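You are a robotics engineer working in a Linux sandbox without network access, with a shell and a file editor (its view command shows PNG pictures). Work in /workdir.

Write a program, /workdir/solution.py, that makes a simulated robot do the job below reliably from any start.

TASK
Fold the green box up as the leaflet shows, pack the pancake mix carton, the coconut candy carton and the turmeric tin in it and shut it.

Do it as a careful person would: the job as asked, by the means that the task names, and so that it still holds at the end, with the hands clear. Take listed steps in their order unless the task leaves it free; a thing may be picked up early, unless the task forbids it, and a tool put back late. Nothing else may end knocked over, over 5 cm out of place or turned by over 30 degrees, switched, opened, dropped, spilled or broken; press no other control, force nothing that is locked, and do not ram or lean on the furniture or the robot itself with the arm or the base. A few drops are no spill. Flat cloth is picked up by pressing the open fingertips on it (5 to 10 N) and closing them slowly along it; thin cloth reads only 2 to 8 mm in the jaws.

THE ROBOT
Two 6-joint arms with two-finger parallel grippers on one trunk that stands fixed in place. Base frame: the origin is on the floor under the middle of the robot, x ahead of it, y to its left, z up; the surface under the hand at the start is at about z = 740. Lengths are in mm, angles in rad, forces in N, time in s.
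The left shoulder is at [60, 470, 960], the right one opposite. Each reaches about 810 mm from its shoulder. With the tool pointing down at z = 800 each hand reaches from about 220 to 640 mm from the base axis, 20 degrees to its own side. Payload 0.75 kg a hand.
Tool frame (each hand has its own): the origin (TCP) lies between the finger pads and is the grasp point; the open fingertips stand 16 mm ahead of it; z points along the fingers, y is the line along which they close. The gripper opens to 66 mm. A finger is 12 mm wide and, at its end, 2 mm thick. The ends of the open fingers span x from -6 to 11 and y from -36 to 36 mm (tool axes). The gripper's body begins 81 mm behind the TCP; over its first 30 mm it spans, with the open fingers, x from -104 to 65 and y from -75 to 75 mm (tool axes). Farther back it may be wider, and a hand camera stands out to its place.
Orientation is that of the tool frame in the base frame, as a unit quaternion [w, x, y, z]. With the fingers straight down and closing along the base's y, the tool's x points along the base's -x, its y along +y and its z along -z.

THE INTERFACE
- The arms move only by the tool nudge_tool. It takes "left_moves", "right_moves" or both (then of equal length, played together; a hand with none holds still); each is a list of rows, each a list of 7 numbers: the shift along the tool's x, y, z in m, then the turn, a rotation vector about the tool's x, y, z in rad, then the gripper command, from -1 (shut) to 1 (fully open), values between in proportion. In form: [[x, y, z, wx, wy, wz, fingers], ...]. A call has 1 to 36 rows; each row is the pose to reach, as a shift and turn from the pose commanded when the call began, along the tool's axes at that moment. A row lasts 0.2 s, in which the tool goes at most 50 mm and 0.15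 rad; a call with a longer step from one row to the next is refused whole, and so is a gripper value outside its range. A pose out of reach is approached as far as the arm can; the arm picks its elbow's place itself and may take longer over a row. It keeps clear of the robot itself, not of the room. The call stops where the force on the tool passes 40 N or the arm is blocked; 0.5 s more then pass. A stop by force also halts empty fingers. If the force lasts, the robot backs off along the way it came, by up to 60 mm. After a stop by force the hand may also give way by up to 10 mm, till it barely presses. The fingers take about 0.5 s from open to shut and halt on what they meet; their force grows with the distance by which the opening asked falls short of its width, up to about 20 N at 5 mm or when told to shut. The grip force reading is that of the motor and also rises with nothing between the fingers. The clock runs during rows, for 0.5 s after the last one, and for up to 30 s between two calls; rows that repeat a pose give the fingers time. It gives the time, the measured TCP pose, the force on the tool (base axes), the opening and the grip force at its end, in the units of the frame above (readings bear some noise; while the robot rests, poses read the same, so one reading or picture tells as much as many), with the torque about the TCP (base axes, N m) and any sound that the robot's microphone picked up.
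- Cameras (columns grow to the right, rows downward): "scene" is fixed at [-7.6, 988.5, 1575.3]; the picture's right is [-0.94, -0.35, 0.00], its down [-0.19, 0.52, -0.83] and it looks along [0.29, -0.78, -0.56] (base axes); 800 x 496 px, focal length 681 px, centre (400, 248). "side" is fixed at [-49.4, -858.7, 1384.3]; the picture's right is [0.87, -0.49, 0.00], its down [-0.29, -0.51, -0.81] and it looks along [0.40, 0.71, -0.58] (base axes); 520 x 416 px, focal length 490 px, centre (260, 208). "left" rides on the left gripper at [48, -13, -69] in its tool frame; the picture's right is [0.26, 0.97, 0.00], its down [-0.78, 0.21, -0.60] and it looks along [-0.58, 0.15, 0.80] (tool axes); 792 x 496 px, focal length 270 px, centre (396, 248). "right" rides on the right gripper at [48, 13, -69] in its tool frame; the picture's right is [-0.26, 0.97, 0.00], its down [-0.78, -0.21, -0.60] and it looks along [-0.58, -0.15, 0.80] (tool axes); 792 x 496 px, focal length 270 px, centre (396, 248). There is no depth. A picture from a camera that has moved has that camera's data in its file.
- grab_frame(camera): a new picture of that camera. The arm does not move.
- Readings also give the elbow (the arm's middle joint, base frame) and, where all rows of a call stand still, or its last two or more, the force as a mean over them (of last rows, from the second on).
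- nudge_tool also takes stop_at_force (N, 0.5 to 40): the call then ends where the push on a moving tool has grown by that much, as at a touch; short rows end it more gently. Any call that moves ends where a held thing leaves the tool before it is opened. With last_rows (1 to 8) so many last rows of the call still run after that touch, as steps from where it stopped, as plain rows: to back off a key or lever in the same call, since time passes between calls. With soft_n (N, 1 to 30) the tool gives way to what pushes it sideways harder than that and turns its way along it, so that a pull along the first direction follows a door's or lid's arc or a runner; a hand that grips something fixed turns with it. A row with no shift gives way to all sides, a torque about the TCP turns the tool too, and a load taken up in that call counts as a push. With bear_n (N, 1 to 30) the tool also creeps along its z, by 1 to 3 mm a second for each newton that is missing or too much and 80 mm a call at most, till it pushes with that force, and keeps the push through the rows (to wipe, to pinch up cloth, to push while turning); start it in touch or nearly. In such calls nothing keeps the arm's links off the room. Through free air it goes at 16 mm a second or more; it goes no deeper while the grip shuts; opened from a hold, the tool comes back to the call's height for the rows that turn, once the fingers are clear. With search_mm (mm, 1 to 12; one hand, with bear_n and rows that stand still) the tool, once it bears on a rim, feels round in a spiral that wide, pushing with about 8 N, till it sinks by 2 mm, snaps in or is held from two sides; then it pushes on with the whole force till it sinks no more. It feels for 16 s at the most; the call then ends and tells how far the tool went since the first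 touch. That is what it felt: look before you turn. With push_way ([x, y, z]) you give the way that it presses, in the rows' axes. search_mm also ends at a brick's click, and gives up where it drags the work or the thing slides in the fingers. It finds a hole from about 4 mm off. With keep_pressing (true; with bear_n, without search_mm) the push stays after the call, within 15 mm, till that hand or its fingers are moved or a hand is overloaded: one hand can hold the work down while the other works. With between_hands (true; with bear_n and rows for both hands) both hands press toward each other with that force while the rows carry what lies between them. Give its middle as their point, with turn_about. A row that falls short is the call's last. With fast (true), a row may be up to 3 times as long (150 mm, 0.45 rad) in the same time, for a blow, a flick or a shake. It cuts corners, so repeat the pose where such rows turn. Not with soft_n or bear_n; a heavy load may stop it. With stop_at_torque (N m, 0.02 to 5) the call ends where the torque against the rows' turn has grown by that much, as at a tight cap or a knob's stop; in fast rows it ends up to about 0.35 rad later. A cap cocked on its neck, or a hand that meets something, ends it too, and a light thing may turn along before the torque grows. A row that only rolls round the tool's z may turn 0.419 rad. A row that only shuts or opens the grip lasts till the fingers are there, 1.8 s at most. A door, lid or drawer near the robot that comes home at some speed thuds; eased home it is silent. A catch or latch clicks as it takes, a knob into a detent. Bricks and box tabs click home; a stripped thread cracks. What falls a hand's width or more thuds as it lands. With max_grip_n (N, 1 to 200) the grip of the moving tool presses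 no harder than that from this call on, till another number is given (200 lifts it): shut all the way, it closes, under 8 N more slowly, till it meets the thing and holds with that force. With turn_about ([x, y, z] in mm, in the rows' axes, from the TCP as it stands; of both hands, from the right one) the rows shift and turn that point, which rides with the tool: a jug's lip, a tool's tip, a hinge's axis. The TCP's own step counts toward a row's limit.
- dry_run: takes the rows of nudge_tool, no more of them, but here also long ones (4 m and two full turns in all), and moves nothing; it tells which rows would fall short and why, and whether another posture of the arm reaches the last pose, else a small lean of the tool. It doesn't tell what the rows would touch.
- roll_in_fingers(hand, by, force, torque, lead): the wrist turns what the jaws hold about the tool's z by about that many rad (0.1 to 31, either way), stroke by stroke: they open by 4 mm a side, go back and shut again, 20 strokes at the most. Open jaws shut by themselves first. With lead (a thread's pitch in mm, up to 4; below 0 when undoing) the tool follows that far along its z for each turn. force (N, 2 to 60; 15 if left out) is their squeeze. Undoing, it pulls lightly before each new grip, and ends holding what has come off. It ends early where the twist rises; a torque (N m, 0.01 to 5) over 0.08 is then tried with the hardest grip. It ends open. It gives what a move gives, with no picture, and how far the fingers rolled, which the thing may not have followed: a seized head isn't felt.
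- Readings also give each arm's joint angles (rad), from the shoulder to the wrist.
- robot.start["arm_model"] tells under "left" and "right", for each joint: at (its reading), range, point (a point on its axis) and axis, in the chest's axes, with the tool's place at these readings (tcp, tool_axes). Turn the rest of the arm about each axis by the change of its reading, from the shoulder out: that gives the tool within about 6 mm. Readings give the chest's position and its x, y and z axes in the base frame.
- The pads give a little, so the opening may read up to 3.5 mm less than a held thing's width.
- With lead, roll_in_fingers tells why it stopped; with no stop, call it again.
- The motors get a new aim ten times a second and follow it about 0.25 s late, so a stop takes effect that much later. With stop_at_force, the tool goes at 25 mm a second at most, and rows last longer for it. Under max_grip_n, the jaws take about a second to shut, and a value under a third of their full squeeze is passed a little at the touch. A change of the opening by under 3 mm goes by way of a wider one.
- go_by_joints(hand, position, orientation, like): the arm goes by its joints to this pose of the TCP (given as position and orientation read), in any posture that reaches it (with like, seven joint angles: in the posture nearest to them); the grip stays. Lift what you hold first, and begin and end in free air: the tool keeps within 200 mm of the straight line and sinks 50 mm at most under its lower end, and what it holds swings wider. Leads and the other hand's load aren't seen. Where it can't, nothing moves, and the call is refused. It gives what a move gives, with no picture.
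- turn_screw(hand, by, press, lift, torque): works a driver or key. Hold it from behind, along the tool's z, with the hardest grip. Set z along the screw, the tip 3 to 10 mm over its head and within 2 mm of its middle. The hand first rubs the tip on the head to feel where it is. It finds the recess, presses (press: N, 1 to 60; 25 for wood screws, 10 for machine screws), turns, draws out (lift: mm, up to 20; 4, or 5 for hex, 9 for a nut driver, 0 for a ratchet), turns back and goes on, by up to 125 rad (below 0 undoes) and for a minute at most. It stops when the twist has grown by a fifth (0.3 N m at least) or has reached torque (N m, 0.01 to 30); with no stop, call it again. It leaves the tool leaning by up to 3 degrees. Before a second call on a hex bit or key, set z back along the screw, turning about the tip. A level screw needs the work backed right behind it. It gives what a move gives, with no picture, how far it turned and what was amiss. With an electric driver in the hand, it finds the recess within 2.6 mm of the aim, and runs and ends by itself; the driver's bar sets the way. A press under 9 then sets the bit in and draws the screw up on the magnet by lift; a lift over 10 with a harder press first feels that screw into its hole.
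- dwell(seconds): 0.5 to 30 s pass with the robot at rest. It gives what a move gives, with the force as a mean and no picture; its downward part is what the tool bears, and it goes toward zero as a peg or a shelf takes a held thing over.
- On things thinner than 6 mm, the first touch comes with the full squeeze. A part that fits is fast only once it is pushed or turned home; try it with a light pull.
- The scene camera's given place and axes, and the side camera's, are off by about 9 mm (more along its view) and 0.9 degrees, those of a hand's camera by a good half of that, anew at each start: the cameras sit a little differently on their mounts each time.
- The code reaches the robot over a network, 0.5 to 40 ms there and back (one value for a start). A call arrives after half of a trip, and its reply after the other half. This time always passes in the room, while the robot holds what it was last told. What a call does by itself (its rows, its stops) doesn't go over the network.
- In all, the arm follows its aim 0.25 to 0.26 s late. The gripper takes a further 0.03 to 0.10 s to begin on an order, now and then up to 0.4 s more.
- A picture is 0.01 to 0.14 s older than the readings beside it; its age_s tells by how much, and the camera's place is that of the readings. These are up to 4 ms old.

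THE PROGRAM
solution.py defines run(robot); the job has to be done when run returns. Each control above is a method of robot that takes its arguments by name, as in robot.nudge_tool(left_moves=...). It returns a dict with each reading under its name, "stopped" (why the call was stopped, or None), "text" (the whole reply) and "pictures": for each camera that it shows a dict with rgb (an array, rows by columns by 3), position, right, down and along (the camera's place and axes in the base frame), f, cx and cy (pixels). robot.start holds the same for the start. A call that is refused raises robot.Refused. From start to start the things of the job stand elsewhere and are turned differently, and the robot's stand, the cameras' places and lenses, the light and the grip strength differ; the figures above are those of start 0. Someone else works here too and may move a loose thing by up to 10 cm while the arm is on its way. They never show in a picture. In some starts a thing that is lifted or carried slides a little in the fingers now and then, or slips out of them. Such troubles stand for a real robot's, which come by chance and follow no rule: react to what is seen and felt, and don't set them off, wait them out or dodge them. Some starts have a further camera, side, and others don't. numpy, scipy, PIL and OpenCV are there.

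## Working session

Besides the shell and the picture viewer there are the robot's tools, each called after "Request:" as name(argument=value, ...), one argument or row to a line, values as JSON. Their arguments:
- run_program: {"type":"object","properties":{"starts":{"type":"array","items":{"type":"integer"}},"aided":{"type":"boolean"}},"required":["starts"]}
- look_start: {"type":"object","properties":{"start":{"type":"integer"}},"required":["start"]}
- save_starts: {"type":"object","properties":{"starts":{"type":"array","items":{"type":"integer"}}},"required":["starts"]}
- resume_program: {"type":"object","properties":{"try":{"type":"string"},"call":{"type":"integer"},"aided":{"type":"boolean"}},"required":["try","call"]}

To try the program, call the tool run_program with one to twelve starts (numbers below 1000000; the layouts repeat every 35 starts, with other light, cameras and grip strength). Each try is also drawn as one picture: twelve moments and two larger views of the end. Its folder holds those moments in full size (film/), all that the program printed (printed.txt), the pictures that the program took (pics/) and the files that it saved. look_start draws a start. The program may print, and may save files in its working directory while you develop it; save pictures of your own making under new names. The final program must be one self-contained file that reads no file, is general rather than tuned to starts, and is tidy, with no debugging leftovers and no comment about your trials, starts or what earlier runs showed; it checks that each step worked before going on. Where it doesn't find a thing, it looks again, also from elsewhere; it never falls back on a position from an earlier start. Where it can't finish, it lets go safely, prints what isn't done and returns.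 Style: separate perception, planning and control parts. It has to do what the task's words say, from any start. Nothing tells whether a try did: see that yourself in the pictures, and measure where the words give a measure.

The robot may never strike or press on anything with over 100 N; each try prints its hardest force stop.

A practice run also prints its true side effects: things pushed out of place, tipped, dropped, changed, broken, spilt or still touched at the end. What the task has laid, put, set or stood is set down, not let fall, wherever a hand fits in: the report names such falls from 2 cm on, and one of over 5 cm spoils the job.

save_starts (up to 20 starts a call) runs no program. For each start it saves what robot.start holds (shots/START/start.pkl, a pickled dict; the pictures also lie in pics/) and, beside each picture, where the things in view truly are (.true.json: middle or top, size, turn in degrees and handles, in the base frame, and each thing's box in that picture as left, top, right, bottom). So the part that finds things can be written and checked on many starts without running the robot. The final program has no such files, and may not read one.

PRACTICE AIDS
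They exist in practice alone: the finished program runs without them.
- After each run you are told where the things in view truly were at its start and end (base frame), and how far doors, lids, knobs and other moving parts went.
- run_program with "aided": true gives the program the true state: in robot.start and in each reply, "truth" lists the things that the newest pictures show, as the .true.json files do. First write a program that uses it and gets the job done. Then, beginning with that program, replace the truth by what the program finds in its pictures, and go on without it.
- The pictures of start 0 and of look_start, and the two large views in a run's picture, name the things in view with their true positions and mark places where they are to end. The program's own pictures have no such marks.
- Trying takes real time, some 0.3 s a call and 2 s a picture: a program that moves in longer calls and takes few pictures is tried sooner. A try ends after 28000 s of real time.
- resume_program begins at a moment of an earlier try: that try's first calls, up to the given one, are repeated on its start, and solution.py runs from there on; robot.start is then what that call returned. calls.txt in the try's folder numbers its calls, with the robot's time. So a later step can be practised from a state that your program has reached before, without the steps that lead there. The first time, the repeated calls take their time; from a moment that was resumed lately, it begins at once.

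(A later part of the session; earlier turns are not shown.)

```bash
cd /workdir; sed -n 1,330p src/c_planning.py
```

```text
# =====================================================================================
# PLANNING
# =====================================================================================

OPEN, AJAR = 66.0, 24.0
SCOOP, RAMP = -11.0, -32.0
EAR_GRIPPED, EAR_LEVER = -12.0, 28.0
LEVER_STEPS = ((0.5, 1.5), (1.5, 4), (3, 8), (5, 14), (7, 22), (10, 32), (13, 42), (18, 49), (24, 52), (30, 52), (36, 52))
LID_SET, LID_LIFTED, LID_HELD = 80.0, 75.0, 150.0
PLATFORM_X, PLATFORM_Z = 173.0, 837.0
ROW_TURNS = np.array([0.07, 0.07, 0.08, 0.12, 0.12, 0.13])


class Way:
    """A way point: the tool's true pose, the opening, and the force that a point of the tool exerts."""

    def __init__(self, T, grip=None, push=(0, 0, 0), at=TIP):
        self.T, self.grip, self.push, self.at = T, grip, np.array(push, float), np.array(at, float)

    def shifted(self, shift, push=(0, 0, 0)):
        return Way(pose(shift) @ self.T, self.grip, push, self.at)


class Stance:
    """A hand that works in the plane across a crease, with its fingers closing in that plane.

    Places are given outward from the crease and upward. A tilt turns the hand in the sense of the
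    fold; the lean along the crease and the side that the camera is on stay fixed.
    """

    INNER, MIDDLE, OUTER = -1, 0, 1

    def __init__(self, box, name, along, lean, flip):
        panel = PANELS[name]
        axes = np.array([panel.outward, -panel.axis, Z]).T
        self.frame = box.frames()[panel.parent] @ pose(panel.pivot - along * panel.axis, axes)
        self.name, self.along, self.lean, self.flip = name, along, lean, flip
        rim = np.vstack([PANELS[n].edge_points for n in family(name)]) - panel.pivot
        self.length = (rim @ panel.outward)[np.abs(rim @ panel.axis + along) < 4].max()
        self.rotation = turn(X * rad(lean)) @ np.array([flip * Y, flip * X, -Z]).T
        self.corner = TIP[0] - TIP_HALF * np.sign(np.round(self.rotation[2, 0], 2))

    def on(self, box):
        """The same stance where the box now lies."""
        return Stance(box, self.name, self.along, self.lean, self.flip)

    @property
    def ear(self):
        """The nearer ear of the side that is worked on."""
        return self.name.replace("side", "back ear" if self.along * PANELS[self.name].axis[1] < 0 else "front ear")

    def edge(self, degrees):
        """Where the underside of the panel's free edge is."""
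        return polar(self.length, degrees, CARD / 2)

    def tip(self, finger, width):
        return np.array([self.corner, self.flip * finger * width / 2, 16.0])

    def way(self, finger, out, up, tilt, width=OPEN, push=(0, 0)):
        R, tip = turn(-Y * rad(tilt)) @ self.rotation, self.tip(finger, width)
        return Way(self.frame @ pose((out, 0, up) - R @ tip, R), width, self.frame[:3, [0, 2]] @ push, tip)

    def place(self, T, finger, width=OPEN):
        """Where a fingertip is, outward and upward, for a tool pose."""
        return apply(inverse(self.frame) @ T, self.tip(finger, width))[[0, 2]]

    def across(self, force):
        return force @ self.frame[:3, [0, 2]]


def polar(radius, degrees, under=0.0):
    """A point of a panel folded by so many degrees, this far under its middle plane."""
    a = rad(degrees)
    return np.array([radius * np.cos(a) + under * np.sin(a), radius * np.sin(a) - under * np.cos(a)])


FINGER_BALLS = np.array([(4, 2, 11, 5), (3.5, 5, 0, 9), (4, 9, -15, 14), (-6, 13, -32, 15), (12, 13, -32, 15),
                         (-12, 14, -54, 17), (17, 14, -54, 17)], float)
BODY_BALLS = np.array([(0, y, -89, 24) for y in (-55, -27, 0, 27, 55)] + [
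    (48, -13, -80, 20), (48, 13, -80, 20), (-80, 0, -105, 31), (-45, 0, -118, 27),
    (0, 0, -125, 42), (0, 0, -165, 40), (0, 0, -200, 44)], float)
TIP_BALLS = 6
BODY_CORNERS = np.array([*product((-20, 20), (-75, -38, 0, 38, 75), (-75, -103)), *product((60,), (-25, 25), (-70, -90)),
                         *product((-104, -60), (-22, 22), (-81, -130)), *product((-40, 40), (-40, 40), (-165, -220))], float)


def hand_balls(T, width):
    """Balls (x, y, z, radius) that cover a hand, from the fingertips back."""
    fingers = np.stack([(FINGER_BALLS + (0, width / 2, 0, 0)) * (1, s, 1, 1) for s in (1, -1)], axis=1)
    balls = np.vstack([fingers.reshape(-1, 4), BODY_BALLS])
    return np.c_[apply(T, balls[:, :3]), balls[:, 3]]


def arm_balls(arm, q, width):
    elbow, wrist, _, T = arm.links(q)
    forearm = wrist + np.linspace(0.15, 1, 6)[:, None] * (elbow - wrist)
    return np.vstack([hand_balls(T, width), np.c_[forearm, np.full(6, 42.0)]])


def card_balls(box, names):
    """Small balls that cover some panels."""
    frames, points = box.frames(), [np.zeros((0, 3))]
    for name in names:
        rim = PANELS[name].edge_points[::2]
        points += [apply(frames[name], rim + share * (rim.mean(axis=0) - rim) + Z * CARD / 2) for share in (0, 0.5)]
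    points = np.vstack(points)
    return np.c_[points, np.full(len(points), 2.0)]


def gap(a, b):
    """The least distance between two sets of balls."""
    if not len(a) or not len(b):
        return np.inf
    return (cdist(a[:, :3], b[:, :3]) - a[:, 3:] - b[:, 3]).min()


def room_gap(T):
    """The least distance of a hand, beyond its fingers, from the table and the robot's platform."""
    corners = apply(T, BODY_CORNERS)
    outside = np.hypot(np.maximum(corners[:, 0] - PLATFORM_X, 0), np.maximum(corners[:, 2] - PLATFORM_Z, 0))
    tip = apply(T, (0, 0, 16))
    return min(corners[:, 2].min() - TABLE_Z - 8, 3 * outside.min() - 12, max(tip[0] - PLATFORM_X - 35, tip[2] - PLATFORM_Z))


def sweep(arm, ways):
    """How awkward some way points are for an arm, and the balls that it sweeps; None if out of reach."""
    cost, q, balls = 0.0, None, []
    for way in ways:
        q, before = arm.joints(way.T, q), q
        if q is None or before is not None and np.abs(q - before).max() > 2:
            return None
        span = np.linalg.norm(arm.links(q)[1] - arm.shoulder)
        margin = np.minimum(q - arm.limits[:, 0], arm.limits[:, 1] - q).min()
        cost = max(cost, (max(span - 555, 0) / 18) ** 2 + max(0.4 - q[4], 0) * 12 + max(0.3 - margin, 0) * 12)
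        balls.append(arm_balls(arm, q, OPEN if way.grip is None else way.grip))
    return cost + 2 * tightness(min(room_gap(way.T) for way in ways), 14), np.array(balls)


def tightness(distance, wanted):
    return (max(wanted - distance, 0) / 6) ** 2


def rank(arm, options, avoid=(), count=1):
    """The options (cost, way points, anything) that suit the arm best and keep clear, with cost and swept balls.

    avoid lists balls, the distance wanted from them and whether the fingertips may touch them.
    """
    best = []
    for cost, ways, option in sorted(options, key=lambda o: o[0]):
        limit = best[-1][0] if len(best) == count else 40.0
        if cost >= limit:
            break
        swept = sweep(arm, ways)
        if swept and cost + swept[0] < limit:
            cost, balls = cost + swept[0], swept[1]
            for obstacle, wanted, touching in avoid:
                if cost < limit:
                    cost += tightness(gap(balls[:, TIP_BALLS * touching:].reshape(-1, 4), obstacle), wanted)
            if cost < limit:
                best = sorted(best + [(cost, option, balls.reshape(-1, 4))], key=lambda o: o[0])[:count]
    return best


def best_of(plans, what):
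    """Of plans (cost, ...), the cheapest, without its cost."""
    if not plans:
        raise Failed(f"no arm posture was found for {what}")
    plan = min(plans, key=lambda p: p[0])
    print("  plan", what, round(plan[0], 1))  # DEBUG
    return plan[1:]


def looking_pose(side, x, y, z, ahead, inward, roll):
    """A hand's pose for a picture: its fingers lean ahead and inward, and its camera is rolled inward."""
    along = unit((ahead, -inward * side, -1))
    toward = np.array([-np.cos(roll), np.sin(roll) * side, 0])
    toward = unit(toward - along * (toward @ along))
    return pose((x, y * side, z), np.array([toward, np.cross(along, toward), along]).T)


HIGH_LOOKS = [(380, 300, 980, 0.6, 0.0, 0.0), (330, 360, 980, 0.12, 0.0, 0.0)]
INNER_LOOKS = [(330, 40, 860, 0.3, 0.5, 1.2), (440, 50, 825, 0.5, 0.5, 2.2), (310, 20, 825, 0.1, 0.7, -0.4),
               (400, 70, 815, 0.2, 0.3, -1.3)]
OUTER_LOOKS = [(400, 300, 835, 0.0, 0.1, 1.5), (440, 310, 815, 0.4, -0.1, 1.9), (350, 280, 820, -0.1, 0.7, 1.2),
               (320, 290, 880, 0.3, 0.6, 0.5)]


def plan_route(arm, start, end, width, obstacles):
    """Joint angles that lead from start to end around some balls, and the least distance on the way."""
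    def distance(q):
        balls = arm_balls(arm, q, width)
        return min(gap(balls, obstacles), room_gap(arm.tool(q)) + 10, (balls[:, 2] - balls[:, 3]).min() - TABLE_Z - 12)

    def aside(q, rise, back):
        T = arm.tool(q)
        return arm.joints(pose(rise * Z + back * unit((arm.shoulder - T[:3, 3]) * (1, 1, 0))) @ T, q)

    wanted = min(28.0, distance(start) - 1, distance(end) - 1)
    best = (-np.inf, None)
    for rise, back in sorted(product((0, 45, 90, 150, 220), (0, 50, 110, 190)), key=sum):
        corners = [start, aside(start, rise, back), aside(end, rise, back), end]
        corners = [q for q in corners if q is not None]
        path = [a + (b - a) * share for a, b in zip(corners, corners[1:]) if np.abs(b - a).max() > 1e-4
                for share in np.linspace(0, 1, int(np.abs((b - a) / ROW_TURNS).max()) + 2)[1:]] or [end]
        least = min(map(distance, path))
        if least >= wanted:
            return path, np.inf
        best = max(best, (least, path), key=lambda b: b[0])
    return best[::-1]


def leaning(arm, point, tilt, heading=0.0, spin=0.0):
    """A tool orientation that leans toward the arm's shoulder, or by heading degrees beside it."""
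    toward = turn(Z * rad(heading)) @ unit((arm.shoulder - point) * (1, 1, 0))
    upright = np.array([toward, np.cross(-Z, toward), -Z]).T
    return turn(np.cross(Z, toward) * rad(tilt)) @ upright @ turn(Z * rad(spin))


def fingertips(point, R, width=0.0):
    """The way point that sets the lowest corner of the fingertips on a point."""
    corners = TIP + np.array([(x, y, 0) for x in (-TIP_HALF, 0, TIP_HALF) for y in (-width / 2 - 1, 0, width / 2 + 1)])
    heights = corners @ R[2]
    tip = corners[heights < heights.min() + 0.3].mean(axis=0)
    return Way(pose(point - R @ tip, R), width, at=tip)


def pin_options(arm, spots, shift=(0, 0, 0)):
    """Ways in which the shut fingertips may press on one of the spots (cost, point), and drag it by a shift."""
    options = []
    for (cost, point), tilt, heading, spin in product(spots, (10, 20, 30, 40, 48), (-50, -25, 0, 25, 50), (0, 90, -90)):
        way = fingertips(point, leaning(arm, point, tilt, heading, spin))
        ways = [way, way.shifted(shift)] if np.any(shift) else [way]
        options.append((cost + (tilt / 30) ** 2 + abs(heading) / 60 + abs(spin) / 200, ways, way))
    return options


def family(name):
    return [n for n in PANELS if Box.hangs_on(n, name)]


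def standing_balls(box, without=()):
    """Balls on the panels that do not lie flat."""
    return card_balls(box, [n for n, T in box.frames().items() if T[2, 2] < 0.985 and n not in without])


def holding_way(stance, angle, up, inward=0.0):
    """The outer finger, told to shut, bears on the edge of a panel at some degrees, with its tip so high."""
    way = stance.way(stance.OUTER, stance.edge(angle)[0] + 5 - inward, up, SCOOP, push=polar(-2, angle))
    return Way(way.T, 0.0, way.push, way.at)


def edge_way(stance, angle, radius, above, width):
    """The same hold on a panel's edge, but with the hand turning along with the panel."""
    way = stance.way(stance.OUTER, *polar(radius, angle, -above), SCOOP + angle, width, polar(-2, angle))
    return Way(way.T, 0.0, way.push, way.at)


def bending_ways(stance, angles):
    """The outer fingertip lies under the lid's end, at some angles."""
    return [stance.way(stance.OUTER, *polar(stance.length - 24, a, 9 - a / 14), RAMP + a / 4) for a in angles]


def levering_ways(stance, low, steps):
    """The outer finger, told to shut, carries an ear up by its outer edge, and then the side by that ear.

    Each step gives the side's and the ear's degrees.
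    """
    ways = []
    for side, ear in steps:
        along, above = polar(EAR_LEVER, ear)
        out, up = polar(stance.length, side, -above)
        shift = stance.frame[:3, 1] * np.sign(stance.along) * (along - EAR_LEVER)
        way = stance.way(stance.OUTER, out + 1 - side / 8, up + low, SCOOP).shifted(shift, -2 * stance.frame[:3, 0])
        ways.append(Way(way.T, 0.0, way.push, way.at))
    return ways


def over_ways(stance, angles):
    """The outer fingertip pushes a raised panel over through some angles."""
    return [stance.way(stance.OUTER, *polar(stance.length - 10, a, CARD / 2), SCOOP / 2, AJAR, polar(5, a + 90))
            for a in angles]


def sweeping_ways(stance, rolls):
    """The outer fingertip holds a side upright while the wrist rolls by some degrees, so that the other finger sweeps the ear outward."""
    R = stance.way(stance.OUTER, 0, 0, 0).T[:3, :3]
    inward, endward = -stance.frame[:3, 0], stance.frame[:3, 1] * np.sign(stance.along)
    sense, tip = np.sign(np.cross(inward, endward) @ R[:, 2]), TIP + Y * stance.flip * 24
    ways = []
    for roll in rolls:
        rolled = R @ turn(Z * sense * rad(roll))
        point = apply(stance.frame, (5 + 6 * np.sin(rad(roll)), 0, stance.length - 12))
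        ways.append(Way(pose(point - rolled @ tip, rolled), 48.0, 4 * inward, tip))
    return ways


def ear_stance(box, stance):
    """Of a stance near one end of a side, the like one at that end's ear."""
    return Stance(box, stance.name, np.sign(stance.along) * (EAR_HINGE + EAR_LEVER), stance.lean, stance.flip)


def plan_fold(arms, box, name, final, obstacles):
    """Which hand folds a panel over, its stance, and how the other holds the panel's parent down."""
    standing = standing_balls(box, family(name))
    moving = np.vstack([card_balls(box.folded({name: rad(a)}), family(name)) for a in np.linspace(45, final, 4)])
    plans, eared = [], "side" in name
    for worker in HANDS:
        options = []
        for along, lean, flip in product((-76, 76) if eared else (-35, 0, 35), range(-40, 41, 10), (1, -1)):
            if eared and along * lean > 0:
                continue
            stance = Stance(box, name, along, lean, flip)
            ways = [stance.way(stance.OUTER, stance.length + 8, up, SCOOP) for up in (-CARD / 2, 60)]
            ways += over_ways(stance, (90, final))
            if eared:
                ways = levering_ways(ear_stance(box, stance), 0, LEVER_STEPS[::10]) + ways + sweeping_ways(stance, (45, 90))
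            options.append(((lean / 18) ** 2 + abs(along) / 150, ways, stance))
        for cost, stance, swept in rank(arms[worker], options, [(standing, 8, 0), (obstacles, 15, 0)], 8):
            line = 14 * np.sign(stance.along) * eared
            spots = [((v / 12) ** 2 + (out + 70) ** 2 / 700, apply(stance.frame, (out, line + v, CARD / 2)))
                     for out in (-75, -90, -105, -120) for v in (-15, 0, 15) if not eared or v * line <= 0]
            avoid = [(swept, 24, 0), (moving, 10, 0), (standing, 10, 0), (obstacles, 15, 0)]
            for more, pin, _ in rank(arms[other(worker)], pin_options(arms[other(worker)], spots), avoid):
                plans.append((cost + more, worker, stance, pin))
    return best_of(plans, "the " + name)


def plan_pin(arm, box, spots, avoid):
    """How a hand best presses on one of some spots of the flat blank, the first of them for choice."""
```

```bash
cd /workdir; sed -n 330,600p src/c_planning.py
```

```text
    """How a hand best presses on one of some spots of the flat blank, the first of them for choice."""
    spots = [(k / 2, apply(box.place, (x, y, CARD))) for k, (x, y) in enumerate(spots)]
    return best_of(rank(arm, pin_options(arm, spots), avoid), "holding the box")[0]


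def plan_precrease(arms, box, name, obstacles):
    """The right hand's stance at the lid's end of the blank, to fold the lid up."""
    options = [(abs(lean) / 15 + abs(along) / 40, [holding_way(stance, 0, 0), edge_way(stance, 23, stance.length + 14, 0, OPEN)]
                + bending_ways(stance, (0, 40, LID_SET)), stance)
               for along, lean, flip in product((0, -40, 40), range(-30, 31, 10), (1, -1))
               for stance in [Stance(box, name, along, lean, flip)]]
    return best_of(rank(arms["right"], options, [(obstacles, 8, 0)]), "lifting the lid")


def pinching_ways(box, name, lean, flip, angles, width=0.0):
    """The fingers pinch a wing or the flap of the raised lid from the lid's end, while it and the lid stand at some angles."""
    side = PANELS[name].outward[0]
    along = turn(Z * rad(-lean * (side or 1))) @ -Y
    R = np.array([np.cross(flip * Z, along), flip * Z, along]).T
    grasp = np.array([107 * side, 295 if side else FLAP_HINGE + 16, CARD / 2])
    return [Way(box.folded({name: rad(a), "lid": rad(lid)}).frames()[name] @ pose(grasp - R @ TIP, R), width) for a, lid in angles]


def plan_pinch(arms, box, name, angles, obstacles):
    """The right hand's hold on a wing or the flap, to turn it through some angles."""
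    options = [(abs(lean - 15 * (name != "flap")) / 10, pinching_ways(box, name, lean, flip, angles), (lean, flip))
               for lean, flip in product((0, 20, -20) if name == "flap" else (8, 15, 22), (1, -1))]
    return best_of(rank(arms["right"], options, [(obstacles, 12, 0)]), "the " + name)[0]


def ear_ways(box, name, lean, flip, angles, width=0.0):
    """The fingers hold an ear from above, leaning toward its crease, while it stands at some angles.

    The wrist cannot roll all the way with it, so they stand askew of an ear that points far outward.
    """
    panel, ways = PANELS[name], []
    upward = np.sign(panel.pivot[0]) * X
    along = -np.cos(rad(lean)) * upward + np.sin(rad(lean)) * panel.outward
    R = np.array([np.cross(flip * Z, along), flip * Z, along]).T
    grasp = panel.pivot + 45 * panel.outward + 4 * upward
    for a in angles:
        side = np.interp(a, (angles[0], angles[0] + 40), (min(box.angles[panel.parent], rad(93)), rad(90)))
        frame = box.folded({name: rad(a), panel.parent: side}).frames()[name]
        askew = turn(panel.axis * rad(max(EAR_GRIPPED - a, 0))) @ R
        ways.append(Way(frame @ pose(grasp - askew @ TIP, askew), width))
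    return ways


def plan_ears(arms, box, end, obstacles):
    """For the two ears at one end: the hand that folds them, its hold on each, and the other hand's on the floor."""
    worker, toward = ("left", 1) if end == "front" else ("right", -1)
    holds, swept = {}, []
    for name in (f"{side} {end} ear" for side in ("near", "far")):
        angles = np.linspace(np.degrees(box.angles[name]), 160, 8)
        options = [(abs(lean - 6) / 10, ear_ways(box, name, lean, flip, angles), (lean, flip))
                   for lean, flip in product((-6, 0, 6, 12, 18), (1, -1))]
        holds[name], balls = best_of(rank(arms[worker], options, [(obstacles, 15, 0)]), "the " + name)
        swept.append(balls)
    spots = [((y / 70) ** 2, apply(box.place, (0, toward * y, CARD))) for y in (20, 45, 70, 120)]
    avoid = [(np.vstack(swept), 25, 0), (standing_balls(box), 10, 0), (obstacles, 15, 0)]
    pin = best_of(rank(arms[other(worker)], pin_options(arms[other(worker)], spots), avoid), "holding the box")[0]
    return worker, holds, pin


def wall_point(front, curl, radius):
    """A point on the inner wall's outer face, with the front wall and the two creases above it at some degrees."""
    return (polar(-TOP_HINGE - HALF_DEPTH, front) + polar(TOP_HINGE - INNER_HINGE, front + min(0.85 * curl, 90))
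            + polar(radius, front + curl, CARD / 2))


def rolling_ways(stance, front, curl):
    """From under the inner wall's edge, one fingertip rolls it over while the other brings the front wall up."""
    edge = wall_point(front, curl, 51)
    low = max(edge[1] - 19, 5)
    ways = [stance.way(stance.INNER, edge[0] + out, low, -45, 0.0) for out in (10, (low - edge[1]) / 3)]
    for a, b, width in ((10, 62, 10), (25, 75, 36), (42, 85, 44), (60, 90, 44)):
        if a > front + 5:
            ways.append(stance.way(stance.INNER, *wall_point(a, b, 31), -45, width))
    for a, b, radius in ((78, 98, 36), (90, 110, 30), (90, 135, 27), (90, 160, 24), (90, 180, 22)):
        inner, outer = wall_point(a, b, 31), polar(radius, a, CARD / 2)
        span = outer - inner
        ways.append(stance.way(stance.INNER, *inner, np.degrees(np.arctan2(span[1], span[0])), np.linalg.norm(span)))
    return ways


def plan_front(arms, box, obstacles):
    """The left hand's stance at the front wall, and the right hand's hold on the floor."""
    standing, options = standing_balls(box, family("front")), []
    for lean, flip in product(range(-30, 31, 10), (1, -1)):
        stance = Stance(box, "front", 0, lean, flip)
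        ways = [stance.way(stance.OUTER, 118, 0, SCOOP)] + rolling_ways(stance, 0, 40)
        options.append((abs(lean) / 15, ways, stance))
    stance, swept = best_of(rank(arms["left"], options, [(standing, 5, 0), (obstacles, 15, 0)]), "the front wall")
    spots = [((y / 70) ** 2, apply(box.place, (0, y, CARD))) for y in (0, 20, 45, 70)]
    avoid = [(swept, 20, 0), (standing, 10, 0), (obstacles, 15, 0)]
    return stance, best_of(rank(arms["right"], pin_options(arms["right"], spots), avoid), "holding the box")[0]


def good_balls(name, place):
    good = GOODS[name]
    grid = [(x, y, good.size[2] / 2) for x in np.linspace(-1, 1, 6) * (good.size[0] / 2 - 10)
            for y in np.linspace(-1, 1, 3) * (good.size[1] / 2 - 10)]
    return np.c_[apply(place, grid), np.full(len(grid), 14.0)]


def grasp_in_good(name, spin, lean):
    """The tool's pose in a good's frame: across its width, leaning along its length."""
    R = turn(Z * rad(spin)) @ turn(Y * rad(lean)) @ np.diag([-1.0, 1, -1])
    return pose(Z * (4 + 5 * abs(np.sin(rad(lean)))) - R @ TIP, R)


def plan_carry(arms, name, place, berth, obstacles, walls):
    """The hand that carries a good to a berth, its hold on it, and how the good then lies."""
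    good, plans = GOODS[name], []
    for hand in HANDS:
        options = []
        for spin, lean, half in product(range(0, 360, 15 if good.round else 180), (0, 12, -12, 24, -24, 35, -35), (0, 180)):
            hold = grasp_in_good(name, spin, lean)
            end = berth @ pose(rotation=turn(Z * rad(half - spin)))
            ways = [Way(pose(Z * up) @ place @ hold, OPEN) for up in (0, 60)]
            ends = [Way(pose(Z * up) @ end @ hold, good.size[1] + 6) for up in (65, 0)]
            between = [Way(blend(ways[1].T, ends[0].T, share), good.size[1]) for share in (0.33, 0.67)]
            cost = (lean / 20) ** 2 + apart(ways[1].T, ends[0].T)[1] / 3
            options.append((cost, ways + between + ends, (hand, hold, end)))
        plans += [(cost, *option) for cost, option, _ in rank(arms[hand], options, [(obstacles, 8, 0), (walls, 0, 0)])]
    return best_of(plans, "carrying the " + name)


def carrying_height(start, end, balls):
    """How far above the table a good has to travel, to pass over what stands between two places."""
    track = np.linspace(start[:2, 3], end[:2, 3], 15)
    near = cdist(balls[:, :2], track).min(axis=1) < 85
    return (balls[near, 2] + balls[near, 3] - TABLE_Z).max(initial=5) + 14


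def leaflet_balls(leaflet):
    """Balls just behind the face of the leaflet, which leans back from its foot."""
    up = unit((193, 0, 265))
    points = [s * up + y * Y + 22 * np.cross(Y, up) for s in range(5, 330, 28) for y in range(-196, 197, 28)]
    return np.c_[apply(leaflet, points), np.full(len(points), 24.0)]


def clear_of_leaflet(box, place, leaflet, margin):
    """The place, drawn toward the robot as far as it takes to keep the box some way off the leaflet."""
    card = card_balls(Box(place, box.angles), PANELS)[:, :3]
    x, y, z = apply(inverse(leaflet), card).T
    excess = (x - 0.73 * z + margin)[np.abs(y) < 210 + margin]
    return pose(-X * max(excess.max(initial=0), 0)) @ place


def in_the_way(name, place, box, target):
    """Whether a good lies where the blank slides on its way to the target, or where the hands work around it."""
    balls = good_balls(name, place)
    x, y = np.abs(apply(inverse(target), balls[:, :3])[:, 0]), apply(inverse(target), balls[:, :3])[:, 1]
    crowding = (x < 195) & (y > -270) & (y < 405) | (x < 100) & (y > -385) & (y < 0)
    slid = [card_balls(Box(blend(box.place, target, share)), PANELS) for share in np.linspace(0.25, 1, 4)]
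    return crowding.any() or gap(balls, np.vstack(slid)) < 3


def free_spot(name, place, box, target, table, table_edge, obstacles):
    """The nearest place out of the way where a good finds room on the table."""
    side, half = np.sign(place[1, 3]), GOODS[name].size[:2] / 2 + 18
    spots = [on_table(x, side * y, 0) for x in range(260, 601, 20) for y in range(400, 581, 20) if x > table_edge + half[0]]
    blank = card_balls(box, PANELS)
    for spot in sorted(spots, key=lambda spot: apart(spot, place)[0]):
        under = table[np.all(np.abs(GRID - spot[:2, 3]) < half, axis=2)]
        balls = good_balls(name, spot)
        if (under > 0.4).mean() > 0.97 and gap(balls, obstacles) > 40 and gap(balls, blank) > 12 \
                and not in_the_way(name, spot, box, target):
            return spot
    raise Failed(f"there is no room to set the {name} aside")


def plan_drag(arms, box, place, table_edge, obstacles):
    """Where each hand presses on the blank's middle line to slide it to a place: the spots and the way points."""
    avoid, plans = [(obstacles, 15, 0), (standing_balls(box), 10, 0)], {}
    for hand, choices in (("left", (-140, -70, 0)), ("right", (120, 200, 290))):
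        found = []
        for k, y in enumerate(choices):
            start, end = (apply(T, (0, y, CARD)) for T in (box.place, place))
            if min(start[0], end[0]) > table_edge + 20 and not (found and found[-1][0] < k):
                found += [(cost + k, y, way) for cost, way, _ in rank(arms[hand], pin_options(arms[hand], [(0, start)], end - start), avoid)]
        plans[hand] = best_of(found, "sliding the blank")
    return plans


def wall_hold(box, depth, width, across=False):
    """The upright left hand at the middle of the double front wall, with its fingertips so far below the top."""
    R = np.array([-Y, -X, -Z] if across else [X, -Y, -Z]).T
    return Way(box.place @ pose((0, -93.2 + 2.5 * across, WALL + CARD - depth) - R @ TIP, R), width)


def lid_point(angle, radius, under=CARD / 2):
    """A point on the lid's outer face, with the back wall and then the lid folded by so many degrees in all."""
    return polar(WALL, min(angle, 90)) + polar(radius, angle, under)


def flap_point(angle, flap, radius, under=CARD / 2):
    return lid_point(angle, FLAP_HINGE - LID_HINGE, 0) + polar(radius, angle + flap, under)


def spanning(stance, inner, outer, push=(0, 0)):
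    """The way point that sets the two fingertips on two points."""
    span = outer - inner
    return stance.way(stance.INNER, *inner, np.degrees(np.arctan2(span[1], span[0])), np.linalg.norm(span), push)


def lifting_ways(stance, flap, angles, width=0.0):
    """The fingers hold the flap and carry the lid up through some angles."""
    return [stance.way(stance.MIDDLE, *(flap_point(a, flap - a / 5, 24, 0) - polar(a / 30, a)),
                       a + flap - a / 5 - 90, width) for a in angles]


def pushing_ways(stance, angles):
    """The shut fingers push the lid over from behind: first at its corner, then farther in."""
    ways = []
    for a in angles:
        tip = lid_point(a, np.interp(a, (72, 115), (158, 125)), 3.5)
        if a < 72:
            tip = lid_point(a, FLAP_HINGE - LID_HINGE, 3.5) - polar(25, 72)
        ways.append(stance.way(stance.INNER, *tip, -45, 0.0, polar(2, a + 90)))
    return ways


def bracing_ways(stance):
    """One fingertip slides down the lid toward its hinge, and the other gets behind the back wall."""
    ways = [stance.way(stance.INNER, *lid_point(LID_HELD, s), -40, width, polar(300 / s, LID_HELD + 90))
            for s, width in ((100, 30.0), (70, OPEN), (52, OPEN))]
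    return ways


def tucking_ways(stance):
    """One fingertip holds the lid down while the other folds the flap in and leads it behind the front wall."""
    return [spanning(stance, flap_point(a, flap, radius), lid_point(a, 160), (push, 0)) for a, flap, radius, push in (
        (135, 50, 33, 0), (150, 55, 33, 0), (158, 62, 33, 0), (159, 85, 33, 3), (159, 108, 33, 7),
        (166, 108, 32, 7), (171, 106, 22, 7))]


def plan_lid(arms, box, obstacles):
    """The right hand's stances for lifting and for pushing the lid, and the left hand's hold on the box meanwhile."""
    flap, stances, swept = np.degrees(box.angles["flap"]), [], []
    for path in (lambda s: lifting_ways(s, flap, (0, 40, LID_LIFTED)),
                 lambda s: pushing_ways(s, (25, 60, 90, 125, LID_HELD)) + bracing_ways(s)):
        options = [(abs(lean) / 20, path(stance), stance) for lean, flip in product(range(-30, 31, 10), (1, -1))
                   for stance in [Stance(box, "back", 0, lean, flip)]]
        stance, balls = best_of(rank(arms["right"], options, [(obstacles, 15, 0)]), "raising the lid")
        stances.append(stance)
    lid = np.vstack([card_balls(box.folded({"back": rad(90), "lid": rad(a)}), family("lid")) for a in (0, 20, 40)])
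    avoid = [(lid, 20, 0), (standing_balls(box, family("back")), 5, 0), (obstacles, 15, 0)]
    return *stances, plan_carton_pin(arms, box, avoid)


def plan_carton_pin(arms, box, avoid):
    """How the left hand holds the packed box down by the carton in it."""
    carton = GOODS["pancake mix carton"]
    spots = [((x / 50) ** 2, apply(box.place @ carton.berth, (x, 0, carton.size[2]))) for x in (-45, -25, 0)]
    return best_of(rank(arms["left"], pin_options(arms["left"], spots), avoid), "holding the box")[0]


def plan_tuck(arms, box, obstacles):
    options = [(abs(lean) / 15, tucking_ways(stance), stance) for lean, flip in product(range(-30, 31, 10), (1, -1))
               for stance in [Stance(box, "back", 0, lean, flip)]]
    return best_of(rank(arms["left"], options, [(obstacles, 15, 0)]), "tucking the flap in")[0]
```

```bash
cd /workdir; cat src/d_control.py
```

```text
# =====================================================================================
# CONTROL: the two hands
# =====================================================================================

class Hand:
    """One arm's state: what it was told, what it reads, and how far its joints trail."""

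    STIFFNESS = np.array([230.0, 230.0, 230.0, 115.0, 115.0, 60.0]) * 1000

    def __init__(self, name, start):
        self.name = name
        self.arm = Arm(name, start)
        self.calibration = Calibration(self.arm)
        self.read(start)
        self.told = self.aim = self.q = np.array(start["arm_model"][name]["at"])[Arm.JOINTS]
        self.way = np.zeros(6)
        self.strain = np.zeros(6)
        self.grip = 66.0
        self.trail = {1: np.array([-.003, -.009, -.007, -.005, -.002, -.005]),
                      -1: np.array([.003, .0048, .003, .005, .007, .005])}

    def read(self, reply):
        q = np.array(reply[self.name + "_joint angles"])[Arm.JOINTS]
        tcp = self.arm.tool(q)[:3, 3]
        J = self.arm.levers(q, tcp)
        self.q = q + J @ np.linalg.solve(J.T @ J + 1e5 * np.eye(3), reply[self.name + "_position"] - tcp)
        self.force = np.array(reply[self.name + "_wrist_force"])
        self.moment = np.array(reply[self.name + "_moment"])
        self.width = reply[self.name + "_grip_width"]

    @property
    def pose(self):
        """Where the tool truly is."""
        return self.calibration.tool(self.q)

    @property
    def goal(self):
        """Where the tool was last sent."""
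        return self.calibration.tool(self.aim)

    def restart_from(self, way):
        """Let the next path begin at a way point, so that the joints take up their friction as from there."""
        self.aim = self.calibration.joints(way.T, self.aim)

    def strain_for(self, q, way):
        """How far beyond their places the joints have to be told, to exert a way point's force."""
        return self.arm.levers(q, apply(self.arm.tool(q), way.at)) @ way.push / self.STIFFNESS

    def give(self, at, force):
        """How far a point of the tool yields to a force."""
        levers = self.arm.levers(self.q, apply(self.arm.tool(self.q), at))
        return levers.T @ (levers @ force / self.STIFFNESS)

    def trail_scale(self, q, way):
        """A shoulder that lifts trails in proportion to the weight that it bears."""
        scale = np.ones(6)
        if way[1] < 0:
            scale[1] = max(self.arm.weight_torques(q)[1], 2.0)
        return scale

    def expected_trail(self, q, way):
        return np.where(way > 0, self.trail[1], np.where(way < 0, self.trail[-1], 0)) * self.trail_scale(q, way)

    def learn_trail(self, joints):
        """Take in how far the given joints trail after a move through free air."""
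        seen = (self.q - self.told) / self.trail_scale(self.q, self.way)
        for j in np.flatnonzero(joints):
            self.trail[self.way[j]][j] += 0.35 * (seen[j] - self.trail[self.way[j]][j])


class Hands:
    """Moves the hands along paths of true poses, making up for the joints' friction."""

    def __init__(self, robot):
        self.robot = robot
        self.hand = {name: Hand(name, robot.start) for name in HANDS}
        self.heard = ""
        self.carrying = False

    def __getitem__(self, name):
        return self.hand[name]

    def look(self, camera):
        picture = self.robot.grab_frame(camera=camera)["pictures"][camera]
        if camera in HANDS:
            return View(picture, self[camera].calibration, self[camera].q)
        return View(picture)

    def move(self, paths, step=25.0, free=True, **options):
        """Play paths (hand: list of poses or way points) together, way point by way point."""
        paths = {h: [w if isinstance(w, Way) else Way(w) for w in path] for h, path in paths.items()}
        count = max(len(path) for path in paths.values())
        now = {h: (self[h].goal, self[h].aim, self[h].grip, self[h].strain) for h in paths}
        rows = {h: [] for h in paths}
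        for k in range(count):
            targets = {h: path[min(k, len(path) - 1)] for h, path in paths.items()}
            gaps = np.array([apart(now[h][0], targets[h].T) for h in paths])
            pieces = int(max(gaps[:, 0].max() / step, gaps[:, 1].max() / min(0.1, step / 120))) + 1
            for h, way in targets.items():
                start, q, grip_was, strain_was = now[h]
                grip = grip_was if way.grip is None else way.grip
                for share in np.arange(1, pieces + 1) / pieces:
                    q = self[h].calibration.joints(blend(start, way.T, share), q)
                    if q is None:
                        raise Failed(f"the {h} hand cannot reach {np.round(way.T[:3, 3])}")
                    strain = strain_was + (self[h].strain_for(q, way) - strain_was) * share
                    rows[h].append((q, grip_was + (grip - grip_was) * share, strain))
                now[h] = (way.T, q, grip, strain)
        return self.play(rows, free, **options)

    def balls(self, name):
        return arm_balls(self[name].arm, self[name].q, self[name].grip)

    def go(self, name, way, obstacles):
        """Go to a way point through free air, around some balls and the other arm."""
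        hand = self[name]
        way = way if isinstance(way, Way) else Way(way)
        grip = hand.grip if way.grip is None else way.grip
        q = hand.calibration.joints(way.T)
        if q is None:
            raise Failed(f"the {name} hand cannot reach {np.round(way.T[:3, 3])}")
        path, least = plan_route(hand.arm, hand.aim, q, max(grip, hand.grip),
                                 np.vstack([obstacles, self.balls(other(name))]))
        if least < 4:
            raise Failed(f"the {name} hand has no free way to {np.round(way.T[:3, 3])}")
        return self.play({name: [(q, grip, np.zeros(6)) for q in path]})

    def set_grip(self, name, widths, force):
        """Move the fingers alone, one opening a row, with no more than some force."""
        return self.send({name: [(self[name].told, width) for width in widths]}, max_grip_n=force)

    def play(self, rows, free=True, slew=1.0, **options):
        """Send rows of joint angles, openings and strains, each joint told ahead by what it will trail."""
        orders, travel = {}, {}
        for h, path in rows.items():
            hand = self[h]
            orders[h], travel[h], loose, mark = [], np.zeros(6), hand.told - hand.strain, hand.aim.copy()
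            lead = loose - hand.aim
            for q, grip, strain in path:
                change = q - mark
                moves = np.abs(change) > np.where(change * hand.way > 0, 0.0, 0.0015)
                way = np.where(moves, np.sign(change), hand.way)
                travel[h] = np.where(way == hand.way, travel[h], 0) + np.abs(change) * moves
                loose = np.where(moves, q - hand.expected_trail(q, way), loose)
                mark, hand.way = np.where(moves, q, mark), way
                lead = lead + np.clip(loose - q - lead, -slew, slew)
                orders[h].append((q + lead + strain, grip))
            hand.aim, hand.strain = path[-1][0], path[-1][2]
        reply = self.send(orders, **options)
        if free and not reply["stopped"]:
            for h in rows:
                if not self[h].strain.any():
                    self[h].learn_trail((travel[h] > 0.03) & (self[h].way != 0))
        return reply

    def send(self, orders, **options):
        """Turn orders into the robot's rows, in as many calls as it takes."""
        names = list(orders)
        last = {h: self[h].told for h in names}
        steps = []
        for k in range(len(orders[names[0]])):
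            gaps = np.array([apart(self[h].arm.tool(last[h]), self[h].arm.tool(orders[h][k][0])) for h in names])
            pieces = int(max(gaps[:, 0].max() / 46, gaps[:, 1].max() / 0.135)) + 1
            for i in range(1, pieces + 1):
                steps.append({h: (last[h] + (orders[h][k][0] - last[h]) * i / pieces, orders[h][k][1]) for h in names})
            last = {h: orders[h][k][0] for h in names}
        while steps:
            batch, moves = steps[:36], {}
            for h in batch[0]:
                back = inverse(self[h].arm.tool(self[h].told))
                shifts = [(back @ self[h].arm.tool(s[h][0]), s[h][1]) for s in batch]
                moves[h + "_moves"] = [[*map(float, D[:3, 3] / 1000), *map(float, turn_vector(D[:3, :3])),
                                        float(np.clip(grip / 33 - 1, -1, 1))] for D, grip in shifts]
                self[h].told, self[h].grip = batch[-1][h]
            reply = self.robot.nudge_tool(**moves, **options)
            self.take(reply)
            why = reply["stopped"] or ("a pose was out of reach" if "out of reach" in reply["text"] else "")
            if why:
                print("stopped:", why, [self[h].force for h in HANDS])  # DEBUG
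                holding = {h: (self[h].told, self[h].grip) for h in HANDS}
                for hand in self.hand.values():
                    hand.told = hand.q
                if "held thing left" in why and not self.carrying:
                    done = int(re.search(r"row (\d+)", why)[1]) if "row" in why else len(batch)
                    rest = [holding | step for step in steps[min(done, len(steps) - 1):]]
                    return self.send({h: [step[h] for step in rest] for h in HANDS}, **options)
                for hand in self.hand.values():
                    hand.aim, hand.way, hand.strain = hand.q, np.zeros(6), np.zeros(6)
                raise Stopped(why)
            steps = steps[36:]
        return reply

    def dwell(self, seconds):
        self.take(self.robot.dwell(seconds=seconds))

    def take(self, reply):
        self.reply = reply
        for hand in self.hand.values():
            hand.read(reply)
        for line in reply["text"].split("\n"):
            if "sound" in line or "click" in line or "heard" in line:
                self.heard += line + "\n"
                print("HEARD", line)  # DEBUG

    def settle(self, *names, within=0.8):
        """Take out what is left between goal and reading, in free air."""
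        for _ in range(3):
            orders = {}
            for h in names:
                hand = self[h]
                distance, angle = apart(hand.pose, hand.goal)
                if distance > within or angle > 0.015:
                    miss = hand.aim - hand.q
                    moves = np.abs(miss) > np.array([.001, .001, .0015, .004, .003, .008])
                    way = np.where(moves, np.sign(miss), hand.way)
                    told = np.where(way == hand.way, hand.told + miss * moves,
                                    hand.aim - 0.9 * hand.expected_trail(hand.aim, way))
                    hand.way = way
                    orders[h] = [(told, hand.grip)]
            if not orders:
                return
            self.send(orders)
```

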